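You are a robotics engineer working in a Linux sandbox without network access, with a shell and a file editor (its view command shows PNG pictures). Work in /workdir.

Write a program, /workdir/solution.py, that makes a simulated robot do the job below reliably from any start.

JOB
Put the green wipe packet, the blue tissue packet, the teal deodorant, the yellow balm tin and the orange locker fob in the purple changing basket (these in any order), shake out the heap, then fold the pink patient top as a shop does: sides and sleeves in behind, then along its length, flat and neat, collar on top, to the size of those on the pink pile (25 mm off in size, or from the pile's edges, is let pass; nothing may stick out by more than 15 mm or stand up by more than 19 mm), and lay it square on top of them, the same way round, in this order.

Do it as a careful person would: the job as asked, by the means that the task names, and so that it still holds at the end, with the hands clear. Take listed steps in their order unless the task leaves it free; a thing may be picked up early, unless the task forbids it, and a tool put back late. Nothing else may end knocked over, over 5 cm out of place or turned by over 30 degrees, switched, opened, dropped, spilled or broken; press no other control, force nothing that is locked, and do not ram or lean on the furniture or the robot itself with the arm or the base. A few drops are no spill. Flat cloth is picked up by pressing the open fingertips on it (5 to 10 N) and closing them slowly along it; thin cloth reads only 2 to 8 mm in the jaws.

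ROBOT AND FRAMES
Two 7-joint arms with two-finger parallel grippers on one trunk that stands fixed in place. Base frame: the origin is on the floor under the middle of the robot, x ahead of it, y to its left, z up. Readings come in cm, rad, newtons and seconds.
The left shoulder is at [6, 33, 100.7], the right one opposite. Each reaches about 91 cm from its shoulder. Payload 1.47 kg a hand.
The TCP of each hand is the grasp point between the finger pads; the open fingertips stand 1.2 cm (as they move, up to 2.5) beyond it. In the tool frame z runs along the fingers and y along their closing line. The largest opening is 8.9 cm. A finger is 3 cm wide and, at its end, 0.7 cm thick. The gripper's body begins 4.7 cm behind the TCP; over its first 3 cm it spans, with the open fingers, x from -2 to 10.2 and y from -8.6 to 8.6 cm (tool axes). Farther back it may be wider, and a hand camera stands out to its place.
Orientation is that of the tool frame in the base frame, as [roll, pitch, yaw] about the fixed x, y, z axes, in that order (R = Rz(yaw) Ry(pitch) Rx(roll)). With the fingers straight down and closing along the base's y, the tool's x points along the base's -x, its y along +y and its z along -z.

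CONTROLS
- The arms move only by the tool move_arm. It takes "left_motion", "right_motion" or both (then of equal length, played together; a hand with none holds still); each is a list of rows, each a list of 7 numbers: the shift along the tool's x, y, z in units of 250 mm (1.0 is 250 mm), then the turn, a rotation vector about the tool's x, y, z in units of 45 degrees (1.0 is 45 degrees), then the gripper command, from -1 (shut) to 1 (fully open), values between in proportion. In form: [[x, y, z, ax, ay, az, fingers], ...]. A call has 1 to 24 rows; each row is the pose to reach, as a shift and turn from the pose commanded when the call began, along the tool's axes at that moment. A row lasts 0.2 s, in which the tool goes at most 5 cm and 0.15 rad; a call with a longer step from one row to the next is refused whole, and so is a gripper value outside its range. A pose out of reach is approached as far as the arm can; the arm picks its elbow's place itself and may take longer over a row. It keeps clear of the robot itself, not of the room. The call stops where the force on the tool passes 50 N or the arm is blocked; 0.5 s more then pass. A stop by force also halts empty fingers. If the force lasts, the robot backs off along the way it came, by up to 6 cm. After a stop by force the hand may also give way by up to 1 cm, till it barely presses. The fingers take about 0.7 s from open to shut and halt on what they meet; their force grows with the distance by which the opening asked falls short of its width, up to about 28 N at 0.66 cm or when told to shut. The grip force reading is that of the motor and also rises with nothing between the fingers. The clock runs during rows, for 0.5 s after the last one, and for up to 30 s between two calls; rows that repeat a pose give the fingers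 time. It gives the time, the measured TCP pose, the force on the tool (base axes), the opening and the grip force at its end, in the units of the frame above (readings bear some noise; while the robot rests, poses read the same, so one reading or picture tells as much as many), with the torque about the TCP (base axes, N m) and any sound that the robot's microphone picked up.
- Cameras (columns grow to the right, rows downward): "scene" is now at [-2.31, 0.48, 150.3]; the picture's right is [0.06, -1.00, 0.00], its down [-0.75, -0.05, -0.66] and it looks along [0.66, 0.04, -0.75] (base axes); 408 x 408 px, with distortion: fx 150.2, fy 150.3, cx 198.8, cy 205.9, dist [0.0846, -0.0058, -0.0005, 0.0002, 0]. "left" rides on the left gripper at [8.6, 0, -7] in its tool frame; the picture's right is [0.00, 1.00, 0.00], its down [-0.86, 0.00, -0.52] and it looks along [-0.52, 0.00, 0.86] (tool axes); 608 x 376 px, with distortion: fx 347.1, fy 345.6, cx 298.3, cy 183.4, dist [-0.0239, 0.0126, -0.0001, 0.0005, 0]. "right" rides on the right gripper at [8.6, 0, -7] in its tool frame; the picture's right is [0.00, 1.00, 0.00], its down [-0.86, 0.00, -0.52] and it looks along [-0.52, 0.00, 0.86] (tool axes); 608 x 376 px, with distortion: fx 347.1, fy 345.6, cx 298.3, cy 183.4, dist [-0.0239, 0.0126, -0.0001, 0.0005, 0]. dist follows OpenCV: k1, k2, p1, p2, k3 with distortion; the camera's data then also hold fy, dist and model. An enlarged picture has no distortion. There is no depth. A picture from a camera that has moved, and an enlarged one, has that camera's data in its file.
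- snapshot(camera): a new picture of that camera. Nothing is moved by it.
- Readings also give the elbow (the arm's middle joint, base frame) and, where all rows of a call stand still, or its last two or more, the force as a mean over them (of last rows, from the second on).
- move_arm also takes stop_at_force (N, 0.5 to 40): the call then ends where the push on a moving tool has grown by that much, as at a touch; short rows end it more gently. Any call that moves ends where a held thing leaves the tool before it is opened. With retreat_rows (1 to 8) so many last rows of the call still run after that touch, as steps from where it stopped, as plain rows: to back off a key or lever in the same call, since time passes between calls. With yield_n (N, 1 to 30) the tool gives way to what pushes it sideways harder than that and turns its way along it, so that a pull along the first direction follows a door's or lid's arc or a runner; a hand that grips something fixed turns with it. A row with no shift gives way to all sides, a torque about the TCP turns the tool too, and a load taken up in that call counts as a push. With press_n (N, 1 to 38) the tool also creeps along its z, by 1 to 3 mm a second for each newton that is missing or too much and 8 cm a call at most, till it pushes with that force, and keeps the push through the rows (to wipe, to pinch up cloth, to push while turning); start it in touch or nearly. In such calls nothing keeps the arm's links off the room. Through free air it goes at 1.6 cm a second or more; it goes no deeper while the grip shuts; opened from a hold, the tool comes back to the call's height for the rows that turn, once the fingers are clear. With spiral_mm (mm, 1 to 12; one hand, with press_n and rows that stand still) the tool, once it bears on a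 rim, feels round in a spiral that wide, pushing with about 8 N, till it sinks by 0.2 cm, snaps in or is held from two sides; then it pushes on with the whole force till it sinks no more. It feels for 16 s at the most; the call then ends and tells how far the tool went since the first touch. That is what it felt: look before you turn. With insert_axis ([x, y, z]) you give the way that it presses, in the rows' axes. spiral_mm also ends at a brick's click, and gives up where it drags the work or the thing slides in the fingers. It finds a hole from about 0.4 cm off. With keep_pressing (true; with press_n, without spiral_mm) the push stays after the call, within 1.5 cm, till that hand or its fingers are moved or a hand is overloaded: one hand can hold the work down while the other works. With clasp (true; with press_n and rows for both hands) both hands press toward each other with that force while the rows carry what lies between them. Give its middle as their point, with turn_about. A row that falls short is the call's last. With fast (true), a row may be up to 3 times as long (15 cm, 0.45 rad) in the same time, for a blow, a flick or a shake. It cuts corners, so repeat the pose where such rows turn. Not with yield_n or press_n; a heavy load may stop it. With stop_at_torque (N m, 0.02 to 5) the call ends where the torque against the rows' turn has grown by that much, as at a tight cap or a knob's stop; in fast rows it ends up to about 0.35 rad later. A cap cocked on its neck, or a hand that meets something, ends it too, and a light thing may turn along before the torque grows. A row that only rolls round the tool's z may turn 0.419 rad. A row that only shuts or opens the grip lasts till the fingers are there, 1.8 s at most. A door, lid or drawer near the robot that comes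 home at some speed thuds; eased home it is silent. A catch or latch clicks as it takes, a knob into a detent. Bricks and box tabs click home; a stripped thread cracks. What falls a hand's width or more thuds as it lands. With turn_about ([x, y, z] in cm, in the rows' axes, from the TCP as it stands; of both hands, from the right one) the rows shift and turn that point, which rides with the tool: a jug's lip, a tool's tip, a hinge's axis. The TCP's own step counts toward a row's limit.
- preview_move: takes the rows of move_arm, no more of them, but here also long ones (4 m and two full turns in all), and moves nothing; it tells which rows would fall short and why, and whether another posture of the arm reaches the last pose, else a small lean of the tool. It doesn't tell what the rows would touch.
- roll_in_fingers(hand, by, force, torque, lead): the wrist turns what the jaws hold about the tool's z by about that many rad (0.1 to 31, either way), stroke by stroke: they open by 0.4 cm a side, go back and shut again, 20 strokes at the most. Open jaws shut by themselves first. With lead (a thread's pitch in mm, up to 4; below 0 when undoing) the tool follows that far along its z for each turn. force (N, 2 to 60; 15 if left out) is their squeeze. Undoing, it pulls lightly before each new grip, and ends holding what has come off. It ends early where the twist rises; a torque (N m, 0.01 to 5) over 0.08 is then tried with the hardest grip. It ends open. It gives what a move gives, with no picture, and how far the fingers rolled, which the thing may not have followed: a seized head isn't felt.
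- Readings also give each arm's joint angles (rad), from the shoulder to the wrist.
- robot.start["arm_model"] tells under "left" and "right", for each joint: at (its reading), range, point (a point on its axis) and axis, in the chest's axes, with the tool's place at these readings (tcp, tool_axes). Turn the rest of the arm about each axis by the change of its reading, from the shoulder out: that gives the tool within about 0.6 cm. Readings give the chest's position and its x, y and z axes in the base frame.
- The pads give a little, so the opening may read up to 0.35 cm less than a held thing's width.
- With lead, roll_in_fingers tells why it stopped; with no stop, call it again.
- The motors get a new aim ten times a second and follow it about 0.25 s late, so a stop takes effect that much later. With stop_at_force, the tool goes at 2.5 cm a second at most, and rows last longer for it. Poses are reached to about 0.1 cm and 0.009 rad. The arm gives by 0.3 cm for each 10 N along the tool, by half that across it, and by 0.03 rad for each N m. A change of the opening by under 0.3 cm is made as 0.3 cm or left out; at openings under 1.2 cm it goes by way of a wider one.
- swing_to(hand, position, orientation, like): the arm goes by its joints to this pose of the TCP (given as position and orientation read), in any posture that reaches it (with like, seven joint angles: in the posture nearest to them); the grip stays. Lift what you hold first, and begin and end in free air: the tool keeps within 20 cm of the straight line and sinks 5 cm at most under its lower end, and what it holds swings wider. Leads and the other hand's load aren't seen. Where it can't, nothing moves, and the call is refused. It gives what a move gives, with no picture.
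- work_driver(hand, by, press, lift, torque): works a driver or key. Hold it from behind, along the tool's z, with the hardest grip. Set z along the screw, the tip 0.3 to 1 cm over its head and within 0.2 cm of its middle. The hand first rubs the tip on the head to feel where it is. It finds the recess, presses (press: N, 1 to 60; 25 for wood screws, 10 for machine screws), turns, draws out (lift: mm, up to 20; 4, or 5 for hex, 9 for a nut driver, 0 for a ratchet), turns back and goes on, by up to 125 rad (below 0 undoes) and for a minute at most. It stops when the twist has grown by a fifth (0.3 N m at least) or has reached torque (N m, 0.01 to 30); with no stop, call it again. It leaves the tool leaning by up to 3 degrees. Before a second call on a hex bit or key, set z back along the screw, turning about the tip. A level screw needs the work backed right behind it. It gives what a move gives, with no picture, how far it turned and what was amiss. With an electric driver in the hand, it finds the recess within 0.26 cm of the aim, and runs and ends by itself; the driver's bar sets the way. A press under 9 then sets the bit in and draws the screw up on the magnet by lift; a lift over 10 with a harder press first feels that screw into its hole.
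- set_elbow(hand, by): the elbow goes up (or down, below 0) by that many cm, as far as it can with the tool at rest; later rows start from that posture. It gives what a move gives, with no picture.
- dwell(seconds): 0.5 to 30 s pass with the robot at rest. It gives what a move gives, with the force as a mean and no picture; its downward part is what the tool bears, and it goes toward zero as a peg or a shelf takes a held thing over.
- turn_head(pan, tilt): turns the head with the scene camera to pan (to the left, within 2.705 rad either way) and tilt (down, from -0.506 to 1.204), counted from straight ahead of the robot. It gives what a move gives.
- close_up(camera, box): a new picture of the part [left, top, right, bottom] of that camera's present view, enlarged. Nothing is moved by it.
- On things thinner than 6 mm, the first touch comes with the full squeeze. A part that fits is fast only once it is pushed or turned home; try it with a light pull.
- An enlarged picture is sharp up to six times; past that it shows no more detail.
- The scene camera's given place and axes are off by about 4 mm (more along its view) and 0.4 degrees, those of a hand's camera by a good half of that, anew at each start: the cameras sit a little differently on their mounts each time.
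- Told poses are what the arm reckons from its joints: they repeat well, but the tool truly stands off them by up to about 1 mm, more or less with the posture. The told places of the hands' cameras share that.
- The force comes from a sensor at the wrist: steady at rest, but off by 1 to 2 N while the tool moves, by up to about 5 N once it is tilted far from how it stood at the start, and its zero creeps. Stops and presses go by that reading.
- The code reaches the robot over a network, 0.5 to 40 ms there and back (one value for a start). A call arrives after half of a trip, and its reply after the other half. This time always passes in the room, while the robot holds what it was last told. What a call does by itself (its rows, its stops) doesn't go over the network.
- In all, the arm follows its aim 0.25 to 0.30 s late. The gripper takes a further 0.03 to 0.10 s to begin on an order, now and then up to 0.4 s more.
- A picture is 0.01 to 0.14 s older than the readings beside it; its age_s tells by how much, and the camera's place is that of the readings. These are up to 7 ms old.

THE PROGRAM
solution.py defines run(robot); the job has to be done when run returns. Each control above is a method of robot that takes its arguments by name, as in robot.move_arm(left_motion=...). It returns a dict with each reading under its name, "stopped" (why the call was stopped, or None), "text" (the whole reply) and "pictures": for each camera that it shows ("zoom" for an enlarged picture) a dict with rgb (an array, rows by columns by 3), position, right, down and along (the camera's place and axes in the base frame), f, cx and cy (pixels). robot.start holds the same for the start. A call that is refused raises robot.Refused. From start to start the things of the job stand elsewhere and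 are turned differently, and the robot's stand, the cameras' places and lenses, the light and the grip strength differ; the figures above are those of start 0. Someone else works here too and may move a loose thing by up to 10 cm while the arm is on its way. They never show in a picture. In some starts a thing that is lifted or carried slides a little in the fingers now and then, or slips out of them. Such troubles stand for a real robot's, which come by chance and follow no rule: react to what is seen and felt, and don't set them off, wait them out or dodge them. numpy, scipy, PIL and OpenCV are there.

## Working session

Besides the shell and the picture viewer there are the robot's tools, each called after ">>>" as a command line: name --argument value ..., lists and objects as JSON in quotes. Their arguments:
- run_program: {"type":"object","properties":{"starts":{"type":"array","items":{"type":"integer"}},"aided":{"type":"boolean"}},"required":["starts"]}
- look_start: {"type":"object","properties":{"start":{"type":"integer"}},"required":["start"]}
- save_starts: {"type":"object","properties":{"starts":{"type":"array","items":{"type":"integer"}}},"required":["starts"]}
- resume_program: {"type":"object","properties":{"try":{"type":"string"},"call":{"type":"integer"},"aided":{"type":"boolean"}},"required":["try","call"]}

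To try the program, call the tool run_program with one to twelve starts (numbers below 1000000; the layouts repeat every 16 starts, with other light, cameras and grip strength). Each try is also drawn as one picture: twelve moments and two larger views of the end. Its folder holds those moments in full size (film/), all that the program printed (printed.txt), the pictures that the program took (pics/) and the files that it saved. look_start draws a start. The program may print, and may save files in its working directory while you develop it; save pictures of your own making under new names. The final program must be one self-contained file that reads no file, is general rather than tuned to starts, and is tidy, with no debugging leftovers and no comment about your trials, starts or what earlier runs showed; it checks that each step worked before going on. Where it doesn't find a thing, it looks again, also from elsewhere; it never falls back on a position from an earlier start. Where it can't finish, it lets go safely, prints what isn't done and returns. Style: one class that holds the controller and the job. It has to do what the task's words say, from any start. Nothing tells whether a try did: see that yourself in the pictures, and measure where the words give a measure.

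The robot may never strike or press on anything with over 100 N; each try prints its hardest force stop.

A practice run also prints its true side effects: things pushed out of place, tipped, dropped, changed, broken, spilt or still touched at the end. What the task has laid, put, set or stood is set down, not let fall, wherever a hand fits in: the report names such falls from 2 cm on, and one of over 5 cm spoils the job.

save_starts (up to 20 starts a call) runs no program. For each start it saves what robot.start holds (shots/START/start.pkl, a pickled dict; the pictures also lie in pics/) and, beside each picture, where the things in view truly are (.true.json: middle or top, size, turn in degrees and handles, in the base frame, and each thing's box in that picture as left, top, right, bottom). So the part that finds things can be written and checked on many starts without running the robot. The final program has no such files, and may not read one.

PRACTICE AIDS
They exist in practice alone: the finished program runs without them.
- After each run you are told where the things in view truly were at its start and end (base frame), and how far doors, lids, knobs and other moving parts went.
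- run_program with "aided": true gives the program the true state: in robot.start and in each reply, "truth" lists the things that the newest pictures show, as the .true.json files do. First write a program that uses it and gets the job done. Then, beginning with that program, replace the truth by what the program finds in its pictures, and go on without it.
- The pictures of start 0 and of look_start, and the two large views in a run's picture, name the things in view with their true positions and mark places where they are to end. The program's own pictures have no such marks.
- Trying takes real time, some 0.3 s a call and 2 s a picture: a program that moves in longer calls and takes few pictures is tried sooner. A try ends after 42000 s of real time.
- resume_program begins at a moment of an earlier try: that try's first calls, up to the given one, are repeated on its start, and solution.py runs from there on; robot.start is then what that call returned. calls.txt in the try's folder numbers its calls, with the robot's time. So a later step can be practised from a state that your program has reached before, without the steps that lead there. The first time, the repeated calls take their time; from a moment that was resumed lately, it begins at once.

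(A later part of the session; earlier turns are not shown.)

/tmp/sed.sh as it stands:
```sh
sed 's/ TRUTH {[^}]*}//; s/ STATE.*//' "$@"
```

>>> run_program --starts '[512,513,515,516,517,519,520,522,523,524,525,526]' --aided true

```text
start 512: the program ran to its end; ended at 404 s after 215 calls; force stops 0; side effects: none; picture: runs/029_start512/film.png
truly, at the start (base frame, cm): green wipe packet middle [56.7, 31.9, 75.4], turned -4.0 degrees; cubicle basket top [66.6, 53.0, 74.4], turned -111.0 degrees; blue tissue packet middle [56.2, 24.5, 75.5], turned -4.0 degrees; teal deodorant middle [55.7, 17.5, 77.5], turned -94.0 degrees; yellow balm tin middle [55.3, 11.1, 75.5], turned -94.0 degrees; orange locker fob middle [54.8, 4.7, 75.2], turned -94.0 degrees; pink patient top middle [80.2, 14.3, 78.4], its own corners (two of the hem, then the upper outer ends) [[70.8, 13.4, 74.4], [81.2, 16.1, 74.2], [72.1, 1.7, 75.2], [73.3, 20.2, 74.1]], the middle of its top edge [91.1, 11.1, 74.5], 12% lying open; toiletries tray middle [55.8, 18.5, 74.4], turned -94.0 degrees; folded pink top middle [74.2, -31.4, 77.3], turned -91.0 degrees
truly, at the end (base frame, cm): green wipe packet middle [67.7, 47.7, 75.4], turned -21.0 degrees; cubicle basket top [66.6, 53.0, 74.4], turned -111.0 degrees; blue tissue packet middle [71.0, 56.2, 75.5], turned -21.0 degrees; teal deodorant middle [64.5, 60.0, 77.5], turned -115.0 degrees; yellow balm tin middle [61.0, 49.2, 75.5], turned -115.0 degrees; orange locker fob middle [62.8, 54.4, 75.2], turned -111.0 degrees; pink patient top middle [72.7, -31.5, 79.5], its own corners (two of the hem, then the upper outer ends) [[88.4, -26.6, 79.3], [87.2, -42.9, 79.2], [81.5, -30.2, 79.3], [80.7, -26.4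, 79.9]], the middle of its top edge [90.6, -32.9, 78.5], 29% lying open; purple changing basket middle [66.6, 53.0, 76.5], turned -111.0 degrees

start 513: the program ran to its end; ended at 635 s after 320 calls; force stops 0; side effects: none; picture: runs/029_start513/film.png
truly, at the start (base frame, cm): green wipe packet middle [55.1, 42.6, 75.4], turned 0.0 degrees; cubicle basket top [64.2, 63.2, 74.4], turned -84.0 degrees; blue tissue packet middle [55.1, 35.1, 75.5], turned 0.0 degrees; teal deodorant middle [55.0, 28.1, 77.5], turned -90.0 degrees; yellow balm tin middle [55.0, 21.7, 75.5], turned -90.0 degrees; orange locker fob middle [54.9, 15.3, 75.2], turned -90.0 degrees; pink patient top middle [81.8, 19.8, 78.4], its own corners (two of the hem, then the upper outer ends) [[91.2, 20.6, 74.4], [80.8, 17.9, 74.2], [89.9, 32.3, 75.2], [88.7, 13.8, 74.1]], the middle of its top edge [70.9, 22.9, 74.5], 12% lying open; toiletries tray middle [55.0, 29.1, 74.4], turned -90.0 degrees; folded pink top middle [72.1, -18.6, 77.3], turned -81.0 degrees; folded pink top middle [72.8, -19.0, 75.4], turned -84.0 degrees
truly, at the end (base frame, cm): green wipe packet middle [67.7, 59.2, 75.4], turned 6.0 degrees; cubicle basket top [64.2, 63.2, 74.4], turned -84.0 degrees; blue tissue packet middle [66.8, 67.9, 75.5], turned 6.0 degrees; teal deodorant middle [59.3, 68.5, 77.5], turned -85.0 degrees; yellow balm tin middle [60.9, 57.5, 75.5], turned -90.0 degrees; orange locker fob middle [60.3, 62.7, 75.2], turned -84.0 degrees; pink patient top middle [70.5, -19.0, 79.5], its own corners (two of the hem, then the upper outer ends) [[84.7, -12.1, 78.8], [86.2, -23.7, 79.3], [79.1, -19.5, 79.2], [77.9, -13.1, 80.2]], the middle of its top edge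 [88.7, -14.8, 78.5], 29% lying open; purple changing basket middle [64.2, 63.2, 76.5], turned -84.0 degrees
truly, parts that move: disinfectant spray trigger turns from 0 (shut) to 22 (open) degrees: -0 at the start, -0 to -0 on the way, -0 at the end

start 515: the program ran to its end; ended at 446 s after 243 calls; force stops 0; side effects: none; picture: runs/029_start515/film.png
truly, at the start (base frame, cm): green wipe packet middle [56.9, 38.1, 75.4], turned 1.0 degrees; cubicle basket top [57.5, 54.8, 74.4], turned -90.0 degrees; blue tissue packet middle [57.0, 30.6, 75.5], turned 1.0 degrees; teal deodorant middle [57.1, 23.6, 77.5], turned -89.0 degrees; yellow balm tin middle [57.3, 17.2, 75.5], turned -89.0 degrees; orange locker fob middle [57.4, 10.8, 75.2], turned -89.0 degrees; pink patient top middle [80.2, 19.3, 78.4], its own corners (two of the hem, then the upper outer ends) [[70.8, 18.4, 74.4], [81.2, 21.1, 74.2], [72.1, 6.7, 75.2], [73.3, 25.2, 74.1]], the middle of its top edge [91.1, 16.1, 74.5], 12% lying open; purple changing basket middle [57.5, 54.8, 76.5], turned -90.0 degrees; toiletries tray middle [57.1, 24.6, 74.4], turned -89.0 degrees
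truly, at the end (base frame, cm): green wipe packet middle [60.5, 50.3, 75.4], turned 0.0 degrees; cubicle basket top [57.5, 54.8, 74.4], turned -90.0 degrees; blue tissue packet middle [60.3, 59.0, 75.5], turned 1.0 degrees; teal deodorant middle [53.3, 60.5, 77.5], turned -89.0 degrees; yellow balm tin middle [53.5, 49.3, 75.5], turned -91.0 degrees; orange locker fob middle [53.4, 54.5, 75.2], turned -90.0 degrees; pink patient top middle [71.5, -24.0, 79.4], its own corners (two of the hem, then the upper outer ends) [[86.1, -17.4, 79.9], [84.9, -31.6, 79.6], [77.7, -23.4, 79.5], [81.3, -23.1, 79.0]], the middle of its top edge [89.9, -27.4, 78.2], 31% lying open; purple changing basket middle [57.5, 54.8, 76.5], turned -90.0 degrees
truly, parts that move: disinfectant spray trigger turns from 0 (shut) to 22 (open) degrees: -0 at the start, -0 to -0 on the way, -0 at the end

start 516: the program ran to its end; ended at 705 s after 366 calls; force stops 0; side effects: cub wipes was dropped, not set down; green wipe packet was let fall 7 cm into its place; picture: runs/029_start516/film.png
truly, at the start (base frame, cm): green wipe packet middle [60.1, 36.7, 75.4], turned -9.0 degrees; cubicle basket top [66.9, 54.1, 74.4], turned -93.0 degrees; blue tissue packet middle [58.9, 29.3, 75.5], turned -9.0 degrees; teal deodorant middle [57.8, 22.4, 77.5], turned -99.0 degrees; yellow balm tin middle [56.8, 16.1, 75.5], turned -99.0 degrees; orange locker fob middle [55.9, 9.8, 75.2], turned -99.0 degrees; pink patient top middle [81.8, 14.8, 78.4], its own corners (two of the hem, then the upper outer ends) [[91.2, 15.6, 74.4], [80.8, 12.9, 74.2], [89.9, 27.3, 75.2], [88.7, 8.8, 74.1]], the middle of its top edge [70.9, 17.9, 74.5], 12% lying open; toiletries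 tray middle [58.0, 23.4, 74.4], turned -99.0 degrees; purple changing basket middle [66.9, 54.1, 76.5], turned -93.0 degrees
truly, at the end (base frame, cm): green wipe packet middle [69.6, 49.8, 75.4], turned -6.0 degrees; cubicle basket top [66.9, 54.1, 74.4], turned -93.0 degrees; blue tissue packet middle [70.1, 58.3, 75.5], turned -3.0 degrees; teal deodorant middle [62.6, 60.0, 77.5], turned -106.0 degrees; yellow balm tin middle [62.7, 48.6, 75.5], turned -103.0 degrees; orange locker fob middle [63.1, 53.8, 75.2], turned -93.0 degrees; pink patient top middle [72.1, -24.8, 79.5], its own corners (two of the hem, then the upper outer ends) [[86.5, -18.3, 78.9], [86.8, -30.0, 78.5], [78.4, -24.5, 79.8], [82.0, -21.9, 79.3]], the middle of its top edge [90.8, -22.4, 78.4], 30% lying open; purple changing basket middle [66.9, 54.1, 76.5], turned -93.0 degrees

start 517: the program ran to its end; ended at 928 s after 470 calls; force stops 0; side effects: none; picture: runs/029_start517/film.png
truly, at the start (base frame, cm): green wipe packet middle [55.2, 32.8, 75.4], turned 1.0 degrees; cubicle basket top [69.9, 50.6, 74.4], turned -100.0 degrees; blue tissue packet middle [55.3, 25.3, 75.5], turned 1.0 degrees; teal deodorant middle [55.5, 18.3, 77.5], turned -89.0 degrees; yellow balm tin middle [55.6, 11.9, 75.5], turned -89.0 degrees; orange locker fob middle [55.7, 5.5, 75.2], turned -89.0 degrees; pink patient top middle [80.2, 14.3, 78.4], its own corners (two of the hem, then the upper outer ends) [[70.8, 13.4, 74.4], [81.2, 16.1, 74.2], [72.1, 1.7, 75.2], [73.3, 20.2, 74.1]], the middle of its top edge [91.1, 11.1, 74.5], 12% lying open; folded pink top middle [75.0, -28.3, 77.3], turned -93.0 degrees
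truly, at the end (base frame, cm): green wipe packet middle [72.0, 45.5, 75.4], turned -10.0 degrees; cubicle basket top [69.9, 50.6, 74.4], turned -100.0 degrees; blue tissue packet middle [73.4, 54.1, 75.5], turned -9.0 degrees; teal deodorant middle [66.6, 56.9, 77.5], turned -99.0 degrees; yellow balm tin middle [65.0, 45.7, 75.5], turned -98.0 degrees; orange locker fob middle [66.1, 50.7, 75.2], turned -100.0 degrees; pink patient top middle [69.8, 16.5, 76.2], its own corners (two of the hem, then the upper outer ends) [[67.3, -8.0, 77.1], [69.8, -11.9, 74.2], [65.0, 33.3, 74.1], [63.7, 30.9, 75.0]], the middle of its top edge [73.9, 29.8, 78.8], 22% lying open; purple changing basket middle [69.9, 50.6, 76.5], turned -100.0 degrees

start 519: the program ran to its end; ended at 810 s after 414 calls; force stops 0; side effects: none; picture: runs/029_start519/film.png
truly, at the start (base frame, cm): green wipe packet middle [59.3, 32.5, 75.4], turned -7.0 degrees; cubicle basket top [67.9, 52.1, 74.4], turned -94.0 degrees; blue tissue packet middle [58.4, 25.0, 75.5], turned -7.0 degrees; teal deodorant middle [57.5, 18.1, 77.5], turned -97.0 degrees; yellow balm tin middle [56.7, 11.8, 75.5], turned -97.0 degrees; orange locker fob middle [55.9, 5.4, 75.2], turned -97.0 degrees; pink patient top middle [81.8, 9.8, 78.4], its own corners (two of the hem, then the upper outer ends) [[91.2, 10.6, 74.4], [80.8, 7.9, 74.2], [89.9, 22.3, 75.2], [88.7, 3.8, 74.1]], the middle of its top edge [70.9, 12.9, 74.5], 12% lying open
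truly, at the end (base frame, cm): green wipe packet middle [70.4, 47.5, 75.4], turned -4.0 degrees; cubicle basket top [67.9, 52.1, 74.4], turned -94.0 degrees; blue tissue packet middle [71.0, 56.3, 75.5], turned -4.0 degrees; teal deodorant middle [63.7, 58.3, 77.5], turned -103.0 degrees; yellow balm tin middle [63.4, 47.1, 75.5], turned -103.0 degrees; orange locker fob middle [63.8, 52.1, 75.2], turned -94.0 degrees; pink patient top middle [73.2, -30.6, 79.4], its own corners (two of the hem, then the upper outer ends) [[89.0, -26.2, 78.9], [88.3, -46.4, 77.3], [79.8, -29.8, 79.3], [82.1, -34.7, 78.9]], the middle of its top edge [90.5, -33.2, 78.5], 29% lying open; purple changing basket middle [67.9, 52.1, 76.5], turned -94.0 degrees

start 520: the program ran to its end; ended at 520 s after 278 calls; force stops 0; side effects: none; picture: runs/029_start520/film.png
truly, at the start (base frame, cm): green wipe packet middle [57.2, 31.8, 75.4], turned -2.0 degrees; cubicle basket top [59.0, 48.3, 74.4], turned -91.0 degrees; blue tissue packet middle [56.9, 24.3, 75.5], turned -2.0 degrees; teal deodorant middle [56.6, 17.3, 77.5], turned -92.0 degrees; yellow balm tin middle [56.3, 10.9, 75.5], turned -92.0 degrees; orange locker fob middle [56.1, 4.5, 75.2], turned -92.0 degrees; pink patient top middle [80.2, 14.3, 78.4], its own corners (two of the hem, then the upper outer ends) [[70.8, 13.4, 74.4], [81.2, 16.1, 74.2], [72.1, 1.7, 75.2], [73.3, 20.2, 74.1]], the middle of its top edge [91.1, 11.1, 74.5], 12% lying open; toiletries tray middle [56.7, 18.3, 74.4], turned -92.0 degrees
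truly, at the end (base frame, cm): green wipe packet middle [61.9, 44.0, 75.4], turned -1.0 degrees; cubicle basket top [59.0, 48.3, 74.4], turned -91.0 degrees; blue tissue packet middle [61.9, 52.8, 75.5], turned -1.0 degrees; teal deodorant middle [54.5, 54.2, 77.5], turned -94.0 degrees; yellow balm tin middle [54.9, 43.1, 75.5], turned -94.0 degrees; orange locker fob middle [55.1, 48.4, 75.2], turned -91.0 degrees; pink patient top middle [70.7, -30.8, 79.5], its own corners (two of the hem, then the upper outer ends) [[85.5, -22.9, 78.8], [85.6, -40.3, 79.6], [76.4, -30.4, 80.2], [78.3, -29.2, 78.8]], the middle of its top edge [89.0, -33.9, 78.6], 30% lying open; purple changing basket middle [59.0, 48.3, 76.5], turned -91.0 degrees

start 522: the program ran to its end; ended at 418 s after 232 calls; force stops 0; side effects: none; picture: runs/029_start522/film.png
truly, at the start (base frame, cm): green wipe packet middle [58.5, 44.1, 75.4], turned 0.0 degrees; cubicle basket top [68.2, 61.7, 74.4], turned -99.0 degrees; blue tissue packet middle [58.5, 36.6, 75.5], turned 0.0 degrees; teal deodorant middle [58.5, 29.6, 77.5], turned -90.0 degrees; yellow balm tin middle [58.5, 23.2, 75.5], turned -90.0 degrees; orange locker fob middle [58.5, 16.8, 75.2], turned -90.0 degrees; pink patient top middle [80.2, 24.3, 78.4], its own corners (two of the hem, then the upper outer ends) [[70.8, 23.4, 74.4], [81.2, 26.1, 74.2], [72.1, 11.7, 75.2], [73.3, 30.2, 74.1]], the middle of its top edge [91.1, 21.1, 74.5], 12% lying open; toiletries tray middle [58.5, 30.6, 74.4], turned -90.0 degrees
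truly, at the end (base frame, cm): green wipe packet middle [70.4, 56.8, 75.4], turned -9.0 degrees; cubicle basket top [68.2, 61.7, 74.4], turned -99.0 degrees; blue tissue packet middle [71.8, 65.4, 75.5], turned -9.0 degrees; teal deodorant middle [64.9, 68.0, 77.5], turned -104.0 degrees; yellow balm tin middle [63.4, 56.9, 75.5], turned -99.0 degrees; orange locker fob middle [64.2, 62.1, 75.2], turned -99.0 degrees; pink patient top middle [73.6, -21.2, 79.5], its own corners (two of the hem, then the upper outer ends) [[90.3, -13.3, 78.8], [89.3, -26.8, 78.7], [82.7, -19.4, 79.5], [81.1, -23.4, 79.1]], the middle of its top edge [90.6, -20.6, 78.5], 29% lying open; purple changing basket middle [68.2, 61.7, 76.5], turned -99.0 degrees
truly, parts that move: disinfectant spray trigger turns from 0 (shut) to 22 (open) degrees: -0 at the start, -0 to -0 on the way, -0 at the end

start 523: the program ran to its end; ended at 397 s after 215 calls; force stops 0; side effects: none; picture: runs/029_start523/film.png
truly, at the start (base frame, cm): green wipe packet middle [54.7, 37.1, 75.4], turned 0.0 degrees; cubicle basket top [60.2, 58.8, 74.4], turned -96.0 degrees; blue tissue packet middle [54.7, 29.6, 75.5], turned 0.0 degrees; teal deodorant middle [54.8, 22.6, 77.5], turned -90.0 degrees; yellow balm tin middle [54.8, 16.2, 75.5], turned -90.0 degrees; orange locker fob middle [54.8, 9.8, 75.2], turned -90.0 degrees; pink patient top middle [80.2, 19.3, 78.4], its own corners (two of the hem, then the upper outer ends) [[70.8, 18.4, 74.4], [81.2, 21.1, 74.2], [72.1, 6.7, 75.2], [73.3, 25.2, 74.1]], the middle of its top edge [91.1, 16.1, 74.5], 12% lying open; toiletries tray middle [54.8, 23.6, 74.4], turned -90.0 degrees
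truly, at the end (base frame, cm): green wipe packet middle [62.6, 54.3, 75.4], turned -5.0 degrees; cubicle basket top [60.2, 58.8, 74.4], turned -96.0 degrees; blue tissue packet middle [63.4, 63.0, 75.5], turned -5.0 degrees; teal deodorant middle [56.2, 65.1, 77.5], turned -95.0 degrees; yellow balm tin middle [55.8, 54.0, 75.5], turned -95.0 degrees; orange locker fob middle [56.3, 59.1, 75.2], turned -95.0 degrees; pink patient top middle [74.2, -23.6, 79.4], its own corners (two of the hem, then the upper outer ends) [[88.6, -15.7, 78.8], [91.5, -27.2, 78.7], [81.6, -20.7, 80.3], [82.4, -17.0, 79.5]], the middle of its top edge [91.3, -22.8, 78.6], 28% lying open; purple changing basket middle [60.2, 58.8, 76.5], turned -96.0 degrees

start 524: the program ran to its end; ended at 404 s after 217 calls; force stops 0; side effects: none; picture: runs/029_start524/film.png
truly, at the start (base frame, cm): green wipe packet middle [57.3, 32.1, 75.4], turned 0.0 degrees; cubicle basket top [65.9, 52.0, 74.4], turned -114.0 degrees; blue tissue packet middle [57.3, 24.6, 75.5], turned 0.0 degrees; teal deodorant middle [57.2, 17.6, 77.5], turned -90.0 degrees; yellow balm tin middle [57.2, 11.2, 75.5], turned -90.0 degrees; orange locker fob middle [57.2, 4.8, 75.2], turned -90.0 degrees; pink patient top middle [80.2, 14.3, 78.4], its own corners (two of the hem, then the upper outer ends) [[70.8, 13.4, 74.4], [81.2, 16.1, 74.2], [72.1, 1.7, 75.2], [73.3, 20.2, 74.1]], the middle of its top edge [91.1, 11.1, 74.5], 12% lying open; toiletries tray middle [57.2, 18.6, 74.4], turned -90.0 degrees
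truly, at the end (base frame, cm): green wipe packet middle [66.9, 47.0, 75.4], turned -24.0 degrees; cubicle basket top [65.9, 52.0, 74.4], turned -114.0 degrees; blue tissue packet middle [70.3, 55.2, 75.5], turned -24.0 degrees; teal deodorant middle [64.1, 59.4, 77.5], turned -114.0 degrees; yellow balm tin middle [60.2, 48.7, 75.5], turned -114.0 degrees; orange locker fob middle [61.9, 53.7, 75.2], turned -113.0 degrees; pink patient top middle [74.4, -28.5, 79.7], its own corners (two of the hem, then the upper outer ends) [[86.1, -28.1, 80.2], [86.7, -45.0, 79.2], [80.3, -31.5, 78.8], [84.8, -22.0, 80.4]], the middle of its top edge [90.9, -31.5, 78.5], 28% lying open; purple changing basket middle [65.9, 52.0, 76.5], turned -114.0 degrees
truly, parts that move: disinfectant spray trigger turns from 0 (shut) to 22 (open) degrees: -0 at the start, -0 to -0 on the way, -0 at the end

start 525: the program ran to its end; ended at 743 s after 382 calls; force stops 0; side effects: none; picture: runs/029_start525/film.png
truly, at the start (base frame, cm): green wipe packet middle [58.2, 31.4, 75.4], turned -6.0 degrees; cubicle basket top [62.3, 52.8, 74.4], turned -101.0 degrees; blue tissue packet middle [57.4, 24.0, 75.5], turned -6.0 degrees; teal deodorant middle [56.6, 17.0, 77.5], turned -96.0 degrees; yellow balm tin middle [55.9, 10.6, 75.5], turned -96.0 degrees; orange locker fob middle [55.3, 4.3, 75.2], turned -96.0 degrees; pink patient top middle [80.2, 14.3, 78.4], its own corners (two of the hem, then the upper outer ends) [[70.8, 13.4, 74.4], [81.2, 16.1, 74.2], [72.1, 1.7, 75.2], [73.3, 20.2, 74.1]], the middle of its top edge [91.1, 11.1, 74.5], 12% lying open; toiletries tray middle [56.7, 18.0, 74.4], turned -96.0 degrees
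truly, at the end (base frame, cm): green wipe packet middle [64.2, 48.1, 75.4], turned -11.0 degrees; cubicle basket top [62.3, 52.8, 74.4], turned -101.0 degrees; blue tissue packet middle [65.9, 56.6, 75.5], turned -11.0 degrees; teal deodorant middle [58.9, 59.6, 77.5], turned -108.0 degrees; yellow balm tin middle [57.3, 48.5, 75.5], turned -108.0 degrees; orange locker fob middle [58.2, 53.6, 75.2], turned -101.0 degrees; pink patient top middle [72.8, -30.0, 79.4], its own corners (two of the hem, then the upper outer ends) [[87.4, -13.8, 79.5], [84.0, -46.4, 76.1], [80.6, -30.5, 79.2], [80.0, -26.4, 79.2]], the middle of its top edge [90.7, -28.7, 78.5], 31% lying open; purple changing basket middle [62.3, 52.8, 76.5], turned -101.0 degrees
truly, parts that move: disinfectant spray trigger turns from 0 (shut) to 22 (open) degrees: -0 at the start, -0 to -0 on the way, -0 at the end

start 526: the program ran to its end; ended at 505 s after 246 calls; force stops 0; side effects: none; picture: runs/029_start526/film.png
truly, at the start (base frame, cm): green wipe packet middle [57.9, 41.5, 75.4], turned -3.0 degrees; cubicle basket top [63.6, 62.0, 74.4], turned -95.0 degrees; blue tissue packet middle [57.5, 34.1, 75.5], turned -3.0 degrees; teal deodorant middle [57.1, 27.1, 77.5], turned -93.0 degrees; yellow balm tin middle [56.8, 20.7, 75.5], turned -93.0 degrees; orange locker fob middle [56.4, 14.3, 75.2], turned -93.0 degrees; pink patient top middle [81.8, 19.8, 78.4], its own corners (two of the hem, then the upper outer ends) [[91.2, 20.6, 74.4], [80.8, 17.9, 74.2], [89.9, 32.3, 75.2], [88.7, 13.8, 74.1]], the middle of its top edge [70.9, 22.9, 74.5], 12% lying open; toiletries tray middle [57.2, 28.1, 74.4], turned -93.0 degrees
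truly, at the end (base frame, cm): green wipe packet middle [66.2, 57.5, 75.4], turned -5.0 degrees; cubicle basket top [63.6, 62.0, 74.4], turned -95.0 degrees; blue tissue packet middle [67.0, 66.2, 75.5], turned -5.0 degrees; teal deodorant middle [59.8, 68.2, 77.5], turned -98.0 degrees; yellow balm tin middle [59.1, 57.1, 75.5], turned -98.0 degrees; orange locker fob middle [59.6, 62.2, 75.2], turned -95.0 degrees; pink patient top middle [74.6, -18.4, 79.5], its own corners (two of the hem, then the upper outer ends) [[88.8, -7.7, 78.9], [91.5, -27.5, 79.0], [81.6, -17.1, 80.7], [82.2, -15.8, 79.7]], the middle of its top edge [91.7, -17.3, 78.5], 30% lying open; purple changing basket middle [63.6, 62.0, 76.5], turned -95.0 degrees
```

```bash
cd /workdir; for d in runs/029_start*; do echo "## $d"; sh /tmp/sed.sh $d/log.txt | grep -E '^(hold -|laid out|neck|Mishap|Not done|Stopped|lacks|strip|landed|stack|refused|== (lay_out|turn_over|take_heap))' | cut -c1-210; done
```

```text
## runs/029_start512
== take_heap after call 93 t 126.1
hold - 65.0 0.67 63.5 29.0
hold - 62.8 0.99 46.0 46.5
hold - 39.8 0.86 49.5 56.0
== lay_out after call 156 t 267.6
laid out 111.19999999999979 2626.4 [np.float64(38.160000000000004), np.float64(44.04), np.float64(45.6), np.float64(46.84), np.float64(52.6), np.float64(58.92), np.float64(32.72)]
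neck (array([88.6,  9.9]), np.float64(-0.03490658503988659), np.float64(0.12406849805152223)) front 0.9152908
lacks [np.float64(1.4500000000000028), np.float64(0.7000000000000028)]
lacks [np.float64(0.28341709874376875), np.float64(0.4135120917647299)]
neck (array([65.6, 26.7]), np.float64(1.5009831567151235), np.float64(0.16383819799121738)) front 0.9031046
strip -7.134357557099653 [50.  50.  50.2 50.2 50.2 50.4 50.4 50.6] [77.2 77.  77.  77.2 77.4 77.4 77.4 77.4] [27.2 27.  26.8 27.  27.2 27.  27.  26.8] 0.01726190476190536 True
landed 17.176666666666666
stack [-18.6 -15.8  79.3] [18.2 14.8 79.3] 0.88146526
## runs/029_start513
== take_heap after call 95 t 130.4
hold - 68.9 0.57 62.5 36.0
hold - 70.9 0.45 61.0 35.0
hold - 61.1 0.86 65.0 44.0
hold - 68.0 0.6 59.0 36.5
hold - 58.5 0.34 53.5 35.0
hold - 68.5 0.64 54.5 40.5
hold - 65.3 0.96 48.0 49.0
hold - 38.6 0.69 48.5 58.0
== lay_out after call 260 t 501.1
laid out 109.51399999999974 2298.4 [np.float64(36.88), np.float64(42.480000000000004), np.float64(38.76), np.float64(39.12), np.float64(41.64), np.float64(51.68), np.float64(21.88)]
neck (array([85.4, 15.5]), np.float64(-0.10471975511965978), np.float64(0.11955087641358715)) front 0.91528785
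lacks [np.float64(0.9500000000000028), np.float64(1.2000000000000028)]
neck (array([62.1, 37.7]), np.float64(1.6057029118347832), np.float64(0.13342808239204987)) front 0.9210088
strip 3.5093494921837958 [51.2 50.  50.2 50.  50.  50.  50.  50. ] [77.  77.  77.  77.  77.2 77.4 77.6 77.6] [25.8 27.  26.8 27.  27.2 27.4 27.6 27.6] -0.0005952380952370084 True
landed 17.509999999999998
stack [-18.4 -14.6  79.3] [17.8 14.6 79.3] 0.90042824
## runs/029_start515
== take_heap after call 104 t 127.6
hold - 68.7 0.6 50.5 44.0
hold - 62.3 0.99 45.5 45.5
hold - 38.0 0.66 45.0 61.0
== lay_out after call 180 t 300.9
laid out 110.7999999999998 2545.12 [np.float64(35.64), np.float64(42.96), np.float64(43.76), np.float64(46.6), np.float64(50.28), np.float64(56.480000000000004), np.float64(34.08)]
neck (array([86.9, 16.1]), np.float64(0.0), np.float64(0.1001467792184016)) front 0.8997491
lacks [np.float64(0.9500000000000028), np.float64(1.2000000000000028)]
neck (array([64.2, 33.1]), np.float64(1.6057029118347832), np.float64(0.1674986617432102)) front 0.90479165
strip -0.9249437558691639 [50.8 50.  50.  49.8 49.8 49.6 49.6 49.8] [76.4 76.2 76.  76.  75.8 76.2 76.6 76.8] [25.6 26.2 26.  26.2 26.  26.6 27.  27. ] -0.007440476190475598 True
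landed 15.081666666666667
landed 19.573333333333334
stack [-17.6 -16.4  79.3] [20.  15.2 79.3] 0.68563086
## runs/029_start516
== take_heap after call 131 t 172.9
hold - 65.8 0.37 63.0 29.5
hold - 69.7 0.55 67.5 30.0
hold - 68.5 0.62 67.5 30.0
hold - 63.0 0.52 65.0 30.5
hold - 63.1 0.56 63.0 31.0
hold - 52.7 0.4 52.0 53.0
hold - 71.3 0.58 56.0 41.5
hold - 58.5 0.96 46.5 45.5
hold - 37.5 0.84 45.0 58.0
== lay_out after call 300 t 559.6
laid out 110.7999999999998 2542.7200000000003 [np.float64(35.4), np.float64(42.480000000000004), np.float64(44.0), np.float64(46.28), np.float64(50.32), np.float64(54.32), np.float64(33.12)]
neck (array([87.8, 20.7]), np.float64(0.06981317007977318), np.float64(0.13400474852641325)) front 0.90570384
lacks [np.float64(1.9500000000000028), np.float64(1.4500000000000028)]
lacks [np.float64(0.6700855353436168), np.float64(0.50389406503038)]
neck (array([64.9, 31.4]), np.float64(1.53588974175501), np.float64(0.21289780378771414)) front 0.9202142
strip -2.824735810129758 [51.4 51.  51.  51.  51.  51.  51.4 52. ] [77.4 77.6 77.8 78.  78.4 78.4 78.2 77.8] [26.  26.6 26.8 27.  27.4 27.4 26.8 25.8] 0.021130952380952105 True
landed 14.986666666666668
landed 19.34166666666667
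stack [-17.4 -15.2  79.3] [19.4 15.6 79.3] 0.8953371
## runs/029_start517
== take_heap after call 93 t 120.3
hold - 63.7 0.67 50.0 46.0
hold - 65.1 0.4 52.5 35.5
hold - 62.0 0.29 102.5 22.0
hold - 62.8 0.58 103.0 17.0
hold - 66.3 0.42 59.0 33.0
hold - 64.3 0.45 104.5 22.5
hold - 62.4 0.48 102.5 19.5
hold - 51.1 0.54 41.5 59.5
Mishap: the top is not in the fingers.
== take_heap after call 249 t 452.1
hold - 61.7 0.83 62.5 31.5
hold - 62.8 0.65 50.5 44.5
hold - 65.0 0.98 46.0 47.0
hold - 36.8 0.82 45.0 55.0
== lay_out after call 327 t 613.2
laid out 111.19999999999979 2521.92 [np.float64(34.52), np.float64(40.480000000000004), np.float64(41.88), np.float64(46.6), np.float64(51.160000000000004), np.float64(55.36), np.float64(32.56)]
neck (array([87.4, 13.8]), np.float64(0.0), np.float64(0.14635415098600388)) front 0.26765388
== turn_over after call 350 t 662.2
neck (array([60.1, 38.9]), np.float64(1.53588974175501), np.float64(0.13238750315080852)) front 0.6772259
lacks [np.float64(1.9112500000000097), np.float64(0.7000000000000028)]
lacks [np.float64(0.7569107354258193), np.float64(0.4355814877916089)]
neck (array([63.7, 29.3]), np.float64(1.5009831567151235), np.float64(0.3510207523280334)) front 0.55226845
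Mishap: the collar is not where it should be.
== take_heap after call 381 t 731.0
hold - 63.4 0.62 56.0 37.5
hold - 54.4 0.61 49.5 53.0
hold - 64.7 0.68 48.5 48.0
hold - 73.0 0.5 61.0 41.5
Mishap: the hem's corners were not found.
Not done: the top is not folded on the pile.
## runs/029_start519
== take_heap after call 97 t 133.7
hold - 62.0 0.32 57.0 30.5
hold - 58.7 0.5 61.0 26.5
hold - 59.0 0.32 60.0 26.5
hold - 59.2 0.36 58.5 28.0
hold - 65.5 0.31 62.0 30.0
hold - 63.3 0.48 64.5 28.0
hold - 66.3 0.59 63.5 33.5
hold - 70.4 0.65 66.5 28.5
hold - 62.2 0.42 63.0 26.5
hold - 67.9 0.79 65.5 27.0
hold - 69.1 0.66 48.5 40.5
hold - 62.4 0.99 45.0 45.5
hold - 38.5 0.72 48.5 59.0
== lay_out after call 341 t 642.5
laid out 109.1999999999998 2449.6 [np.float64(36.2), np.float64(42.32), np.float64(43.6), np.float64(45.32), np.float64(50.76), np.float64(53.480000000000004), np.float64(19.72)]
neck (array([88.9, 11.4]), np.float64(-0.03490658503988659), np.float64(0.13194688857196743)) front 0.24288733
== turn_over after call 364 t 695.6
neck (array([60.4, 38.4]), np.float64(1.5009831567151235), np.float64(0.12727109544355764)) front 0.83095425
lacks [np.float64(0.9500000000000028), np.float64(1.7000000000000028)]
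lacks [np.float64(1.183562275939778), np.float64(1.429602697827434)]
neck (array([64.4, 29.3]), np.float64(1.5009831567151235), np.float64(0.20205381359377325)) front 0.90971965
strip -4.6710808785482865 [51.4 51.2 51.2 51.  50.8 50.8 50.6 50.8] [77.8 77.6 77.6 77.6 77.6 77.6 77.2 77. ] [26.4 26.4 26.4 26.6 26.8 26.8 26.6 26.2] -0.024107142857142633 True
landed 17.15
stack [-18.2 -16.2  79.3] [18.6 14.  79.3] 0.8174969
## runs/029_start520
== take_heap after call 93 t 110.8
hold - 63.0 0.7 49.0 41.0
hold - 61.8 0.97 46.5 42.5
Mishap: the top is not in the fingers.
== take_heap after call 156 t 257.2
hold - 65.3 0.78 60.0 31.0
hold - 64.3 0.96 47.0 44.5
hold - 40.9 0.75 49.5 57.5
== lay_out after call 215 t 388.8
laid out 109.9999999999998 2634.2400000000002 [np.float64(38.68), np.float64(45.64), np.float64(47.480000000000004), np.float64(49.68), np.float64(55.04), np.float64(53.800000000000004), np.float64(27.080000000
neck (array([86.2, 15.5]), np.float64(0.03490658503988659), np.float64(0.13043987640472635)) front 0.8925682
lacks [np.float64(0.9500000000000028), np.float64(1.7000000000000028)]
lacks [np.float64(0.7230556693810541), np.float64(1.4344760548313928)]
lacks [np.float64(0.9123492198928744), np.float64(1.6281793575527814)]
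neck (array([65.6, 25.7]), np.float64(1.5707963267948966), np.float64(0.27885946468659234)) front 0.9155729
strip -8.129509745282709 [53.4 52.8 52.4 52.  51.8 51.4 51.2 51. ] [80.1 79.6 79.1 78.8 78.6 78.6 78.4 77.8] [26.7 26.8 26.7 26.8 26.8 27.2 27.2 26.8] -0.07636309523809605 True
landed 18.009999999999998
stack [-18.4 -15.6  79.3] [19.  14.6 79.3] 0.7745922
## runs/029_start522
== take_heap after call 101 t 135.3
hold - 69.7 0.66 51.0 41.0
hold - 64.6 0.98 46.0 45.0
hold - 40.1 0.99 50.5 58.0
== lay_out after call 166 t 277.7
laid out 110.3999999999998 2541.12 [np.float64(38.28), np.float64(45.04), np.float64(42.64), np.float64(45.2), np.float64(48.52), np.float64(55.68), np.float64(31.400000000000002)]
neck (array([88.2, 20.6]), np.float64(0.0), np.float64(0.0862723101794021)) front 0.9052323
lacks [np.float64(1.2000000000000028), np.float64(0.9500000000000028)]
lacks [np.float64(0.44792062771816177), np.float64(0.38081300393011475)]
neck (array([64.1, 34.4]), np.float64(1.5707963267948966), np.float64(0.17182557317607794)) front 0.9151925
strip 0.4957732475349218 [51.4 50.6 50.6 50.6 50.8 51.  51.2 51.2] [77.4 77.2 76.8 77.  77.2 77.2 77.4 77.2] [26.  26.6 26.2 26.4 26.4 26.2 26.2 26. ] 0.005952380952382112 True
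landed 15.543333333333333
landed 17.34166666666667
stack [-17.8 -15.   79.3] [18.  15.8 79.3] 0.9163325
## runs/029_start523
== take_heap after call 93 t 116.7
hold - 66.2 0.71 50.0 40.5
hold - 62.8 0.98 46.0 43.5
hold - 40.1 0.77 47.5 60.5
== lay_out after call 157 t 258.9
laid out 109.9999999999998 2513.44 [np.float64(37.64), np.float64(45.08), np.float64(43.32), np.float64(43.6), np.float64(47.4), np.float64(53.28), np.float64(33.64)]
neck (array([88.8, 18.8]), np.float64(0.0), np.float64(0.06483012520535045)) front 0.9075551
lacks [np.float64(1.1875000000000142), np.float64(0.9500000000000028)]
neck (array([64.1, 32.9]), np.float64(1.5707963267948966), np.float64(0.2043955389458651)) front 0.90260285
strip -1.085109858343357 [51.6 50.2 50.2 50.2 50.  50.  50.  50.2] [77.2 77.  76.8 76.8 77.  76.8 76.8 76.4] [25.6 26.8 26.6 26.6 27.  26.8 26.8 26.2] -0.02678571428571381 True
landed 17.25
stack [-17.6 -15.   79.3] [18.4 14.2 79.3] 0.88893706
## runs/029_start524
== take_heap after call 93 t 117.7
hold - 65.0 0.69 60.5 28.5
hold - 62.8 0.98 46.5 47.0
hold - 39.6 0.8 50.5 56.5
== lay_out after call 156 t 261.3
laid out 110.3999999999998 2615.68 [np.float64(36.64), np.float64(42.72), np.float64(45.2), np.float64(47.76), np.float64(53.800000000000004), np.float64(53.84), np.float64(36.32)]
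neck (array([86.6, 17.3]), np.float64(-0.06981317007977318), np.float64(0.12974912767632873)) front 0.90489656
lacks [np.float64(2.700000000000003), np.float64(2.450000000000003)]
lacks [np.float64(0.5253272104116178), np.float64(0.8604783793650057)]
neck (array([68. , 32.5]), np.float64(1.4660765716752369), np.float64(0.1807839511103701)) front 0.8852868
strip -1.2458796760237534 [52.2 52.6 52.8 52.8 53.  52.8 52.4 52.8] [81.  81.  81.2 81.2 81.2 81.2 80.8 80. ] [28.8 28.4 28.4 28.4 28.2 28.4 28.4 27.2] -0.007038690476190265 True
landed 18.126666666666665
stack [-17.4 -15.2  79.3] [19.4 15.  79.3] 0.6452763
## runs/029_start525
== take_heap after call 105 t 136.9
hold - 61.5 0.76 53.5 32.5
hold - 61.8 0.98 47.0 43.0
hold - 39.8 0.78 49.0 54.0
== lay_out after call 169 t 282.7
laid out 108.3999999999998 2413.12 [np.float64(38.56), np.float64(44.68), np.float64(45.12), np.float64(45.84), np.float64(48.04), np.float64(56.120000000000005), np.float64(12.88)]
neck (array([80.9, 16.5]), np.float64(0.13962634015954636), np.float64(0.08630133542736174)) front 0.91815037
lacks [np.float64(0.9500000000000028), np.float64(-0.04999999999999716)]
neck (array([64.1, 25.9]), np.float64(1.5707963267948966), np.float64(0.15034464195720837)) front 0.897305
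strip -8.171230401484989 [49.6 50.  49.6 49.8 49.8 49.8 50.2 50.6] [77.4 77.6 77.8 78.  78.2 78.2 78.  77.4] [27.8 27.6 28.2 28.2 28.4 28.4 27.8 26.8] 0.018305059523810292 True
landed 17.156666666666666
stack [-18.6 -17.4  79.3] [18.  16.  79.3] 0.88777417
Mishap: the top does not lie square on the pile.
== take_heap after call 227 t 413.6
Mishap: the top could not be pinched.
== take_heap after call 244 t 449.1
Mishap: the top could not be pinched.
== take_heap after call 261 t 488.3
Mishap: the top could not be pinched.
== take_heap after call 278 t 522.8
Mishap: the top could not be pinched.
== take_heap after call 295 t 558.8
Mishap: the top could not be pinched.
== take_heap after call 312 t 594.9
Mishap: the top could not be pinched.
== take_heap after call 329 t 630.5
Mishap: the top could not be pinched.
== take_heap after call 346 t 666.5
Mishap: the top could not be pinched.
== take_heap after call 363 t 703.3
Mishap: the top could not be pinched.
Not done: the top is not folded on the pile.
## runs/029_start526
== take_heap after call 97 t 131.8
hold - 64.6 0.52 43.0 39.0
hold - 56.0 0.97 45.0 45.5
hold - 37.8 0.91 47.0 53.5
== lay_out after call 170 t 330.9
laid out 110.7999999999998 2383.36 [np.float64(35.24), np.float64(41.56), np.float64(39.68), np.float64(42.24), np.float64(45.52), np.float64(52.24), np.float64(31.12)]
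neck (array([87.3, 24.3]), np.float64(0.06981317007977318), np.float64(0.1273819492011468)) front 0.31484702
== turn_over after call 194 t 384.9
neck (array([59.7, 51.3]), np.float64(1.5009831567151235), np.float64(0.18725547958680672)) front 0.5866512
lacks [np.float64(1.4500000000000028), np.float64(1.7000000000000028)]
lacks [np.float64(0.6732274723868414), np.float64(0.9411578745359463)]
neck (array([64.7, 40. ]), np.float64(1.53588974175501), np.float64(0.26013965075889217)) front 0.8908231
strip 6.0972151135656265 [50.6 50.6 50.6 50.6 50.6 50.6 50.6 50.8] [77.6 77.8 77.8 77.8 77.8 78.  77.8 77.6] [27.  27.2 27.2 27.2 27.2 27.4 27.2 26.8] 0.002976190476191662 True
landed 17.91
stack [-17.6 -16.2  79.3] [19.  16.4 79.3] 0.7222958
```

```bash
cd /workdir/dev; python3 top2.py 029
```

```text
029_start512 212 top 81.6 corners [[-16.8, 12.8, 80.5], [-17.8, -11.8, 79.6], [14.2, -14.9, 78.3], [13.7, 14.4, 79.0]] neck [16.36 -0.96]
029_start513 317 top 81.6 corners [[15.0, 13.2, 79.8], [-17.0, 12.7, 79.3], [-17.0, -12.2, 80.2], [14.3, -12.8, 79.8]] neck [17.1   1.39]
029_start515 240 top 81.5 corners [[-15.5, 13.7, 79.7], [-16.8, -13.9, 79.0], [16.3, -15.8, 79.5], [15.2, 15.2, 78.6]] neck [18.62 -2.94]
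029_start516 363 top 81.8 corners [[17.0, 12.4, 80.2], [-16.3, 13.8, 79.4], [-16.2, -14.4, 79.4], [14.1, -14.8, 77.9]] neck [18.53  1.41]
029_start519 411 top 81.6 corners [[-16.0, 13.4, 80.2], [-17.0, -12.5, 80.7], [15.0, -15.3, 77.3], [15.5, 13.4, 80.5]] neck [16.49 -2.02]
029_start520 275 top 81.8 corners [[-17.3, 13.3, 79.4], [-17.3, -12.9, 81.0], [14.1, -16.0, 78.7], [16.2, 12.6, 78.6]] neck [16.65 -3.22]
029_start522 229 top 81.4 corners [[15.0, 14.0, 79.7], [-16.5, 13.3, 79.4], [-16.8, -13.2, 78.9], [14.1, -15.1, 78.8]] neck [16.18  0.53]
029_start523 212 top 81.8 corners [[15.1, 13.3, 79.6], [-15.8, 14.1, 79.9], [-16.1, -13.0, 80.2], [14.3, -15.1, 79.1]] neck [16.28 -2.32]
029_start524 214 top 82.9 corners [[-14.8, 15.2, 80.5], [-16.2, -13.9, 78.6], [14.9, -14.3, 78.6], [16.2, 10.6, 79.9]] neck [16.61  0.87]
029_start525 225 top 81.7 corners [[13.9, 16.6, 78.9], [-16.9, 13.2, 79.6], [-17.1, -13.3, 79.6], [14.6, -14.9, 77.6]] neck [16.27 -0.83]
029_start526 243 top 81.8 corners [[14.4, 16.1, 80.4], [-16.3, 13.2, 79.7], [-16.6, -13.9, 79.2], [14.3, -16.1, 78.8]] neck [16.85 -1.58]
```

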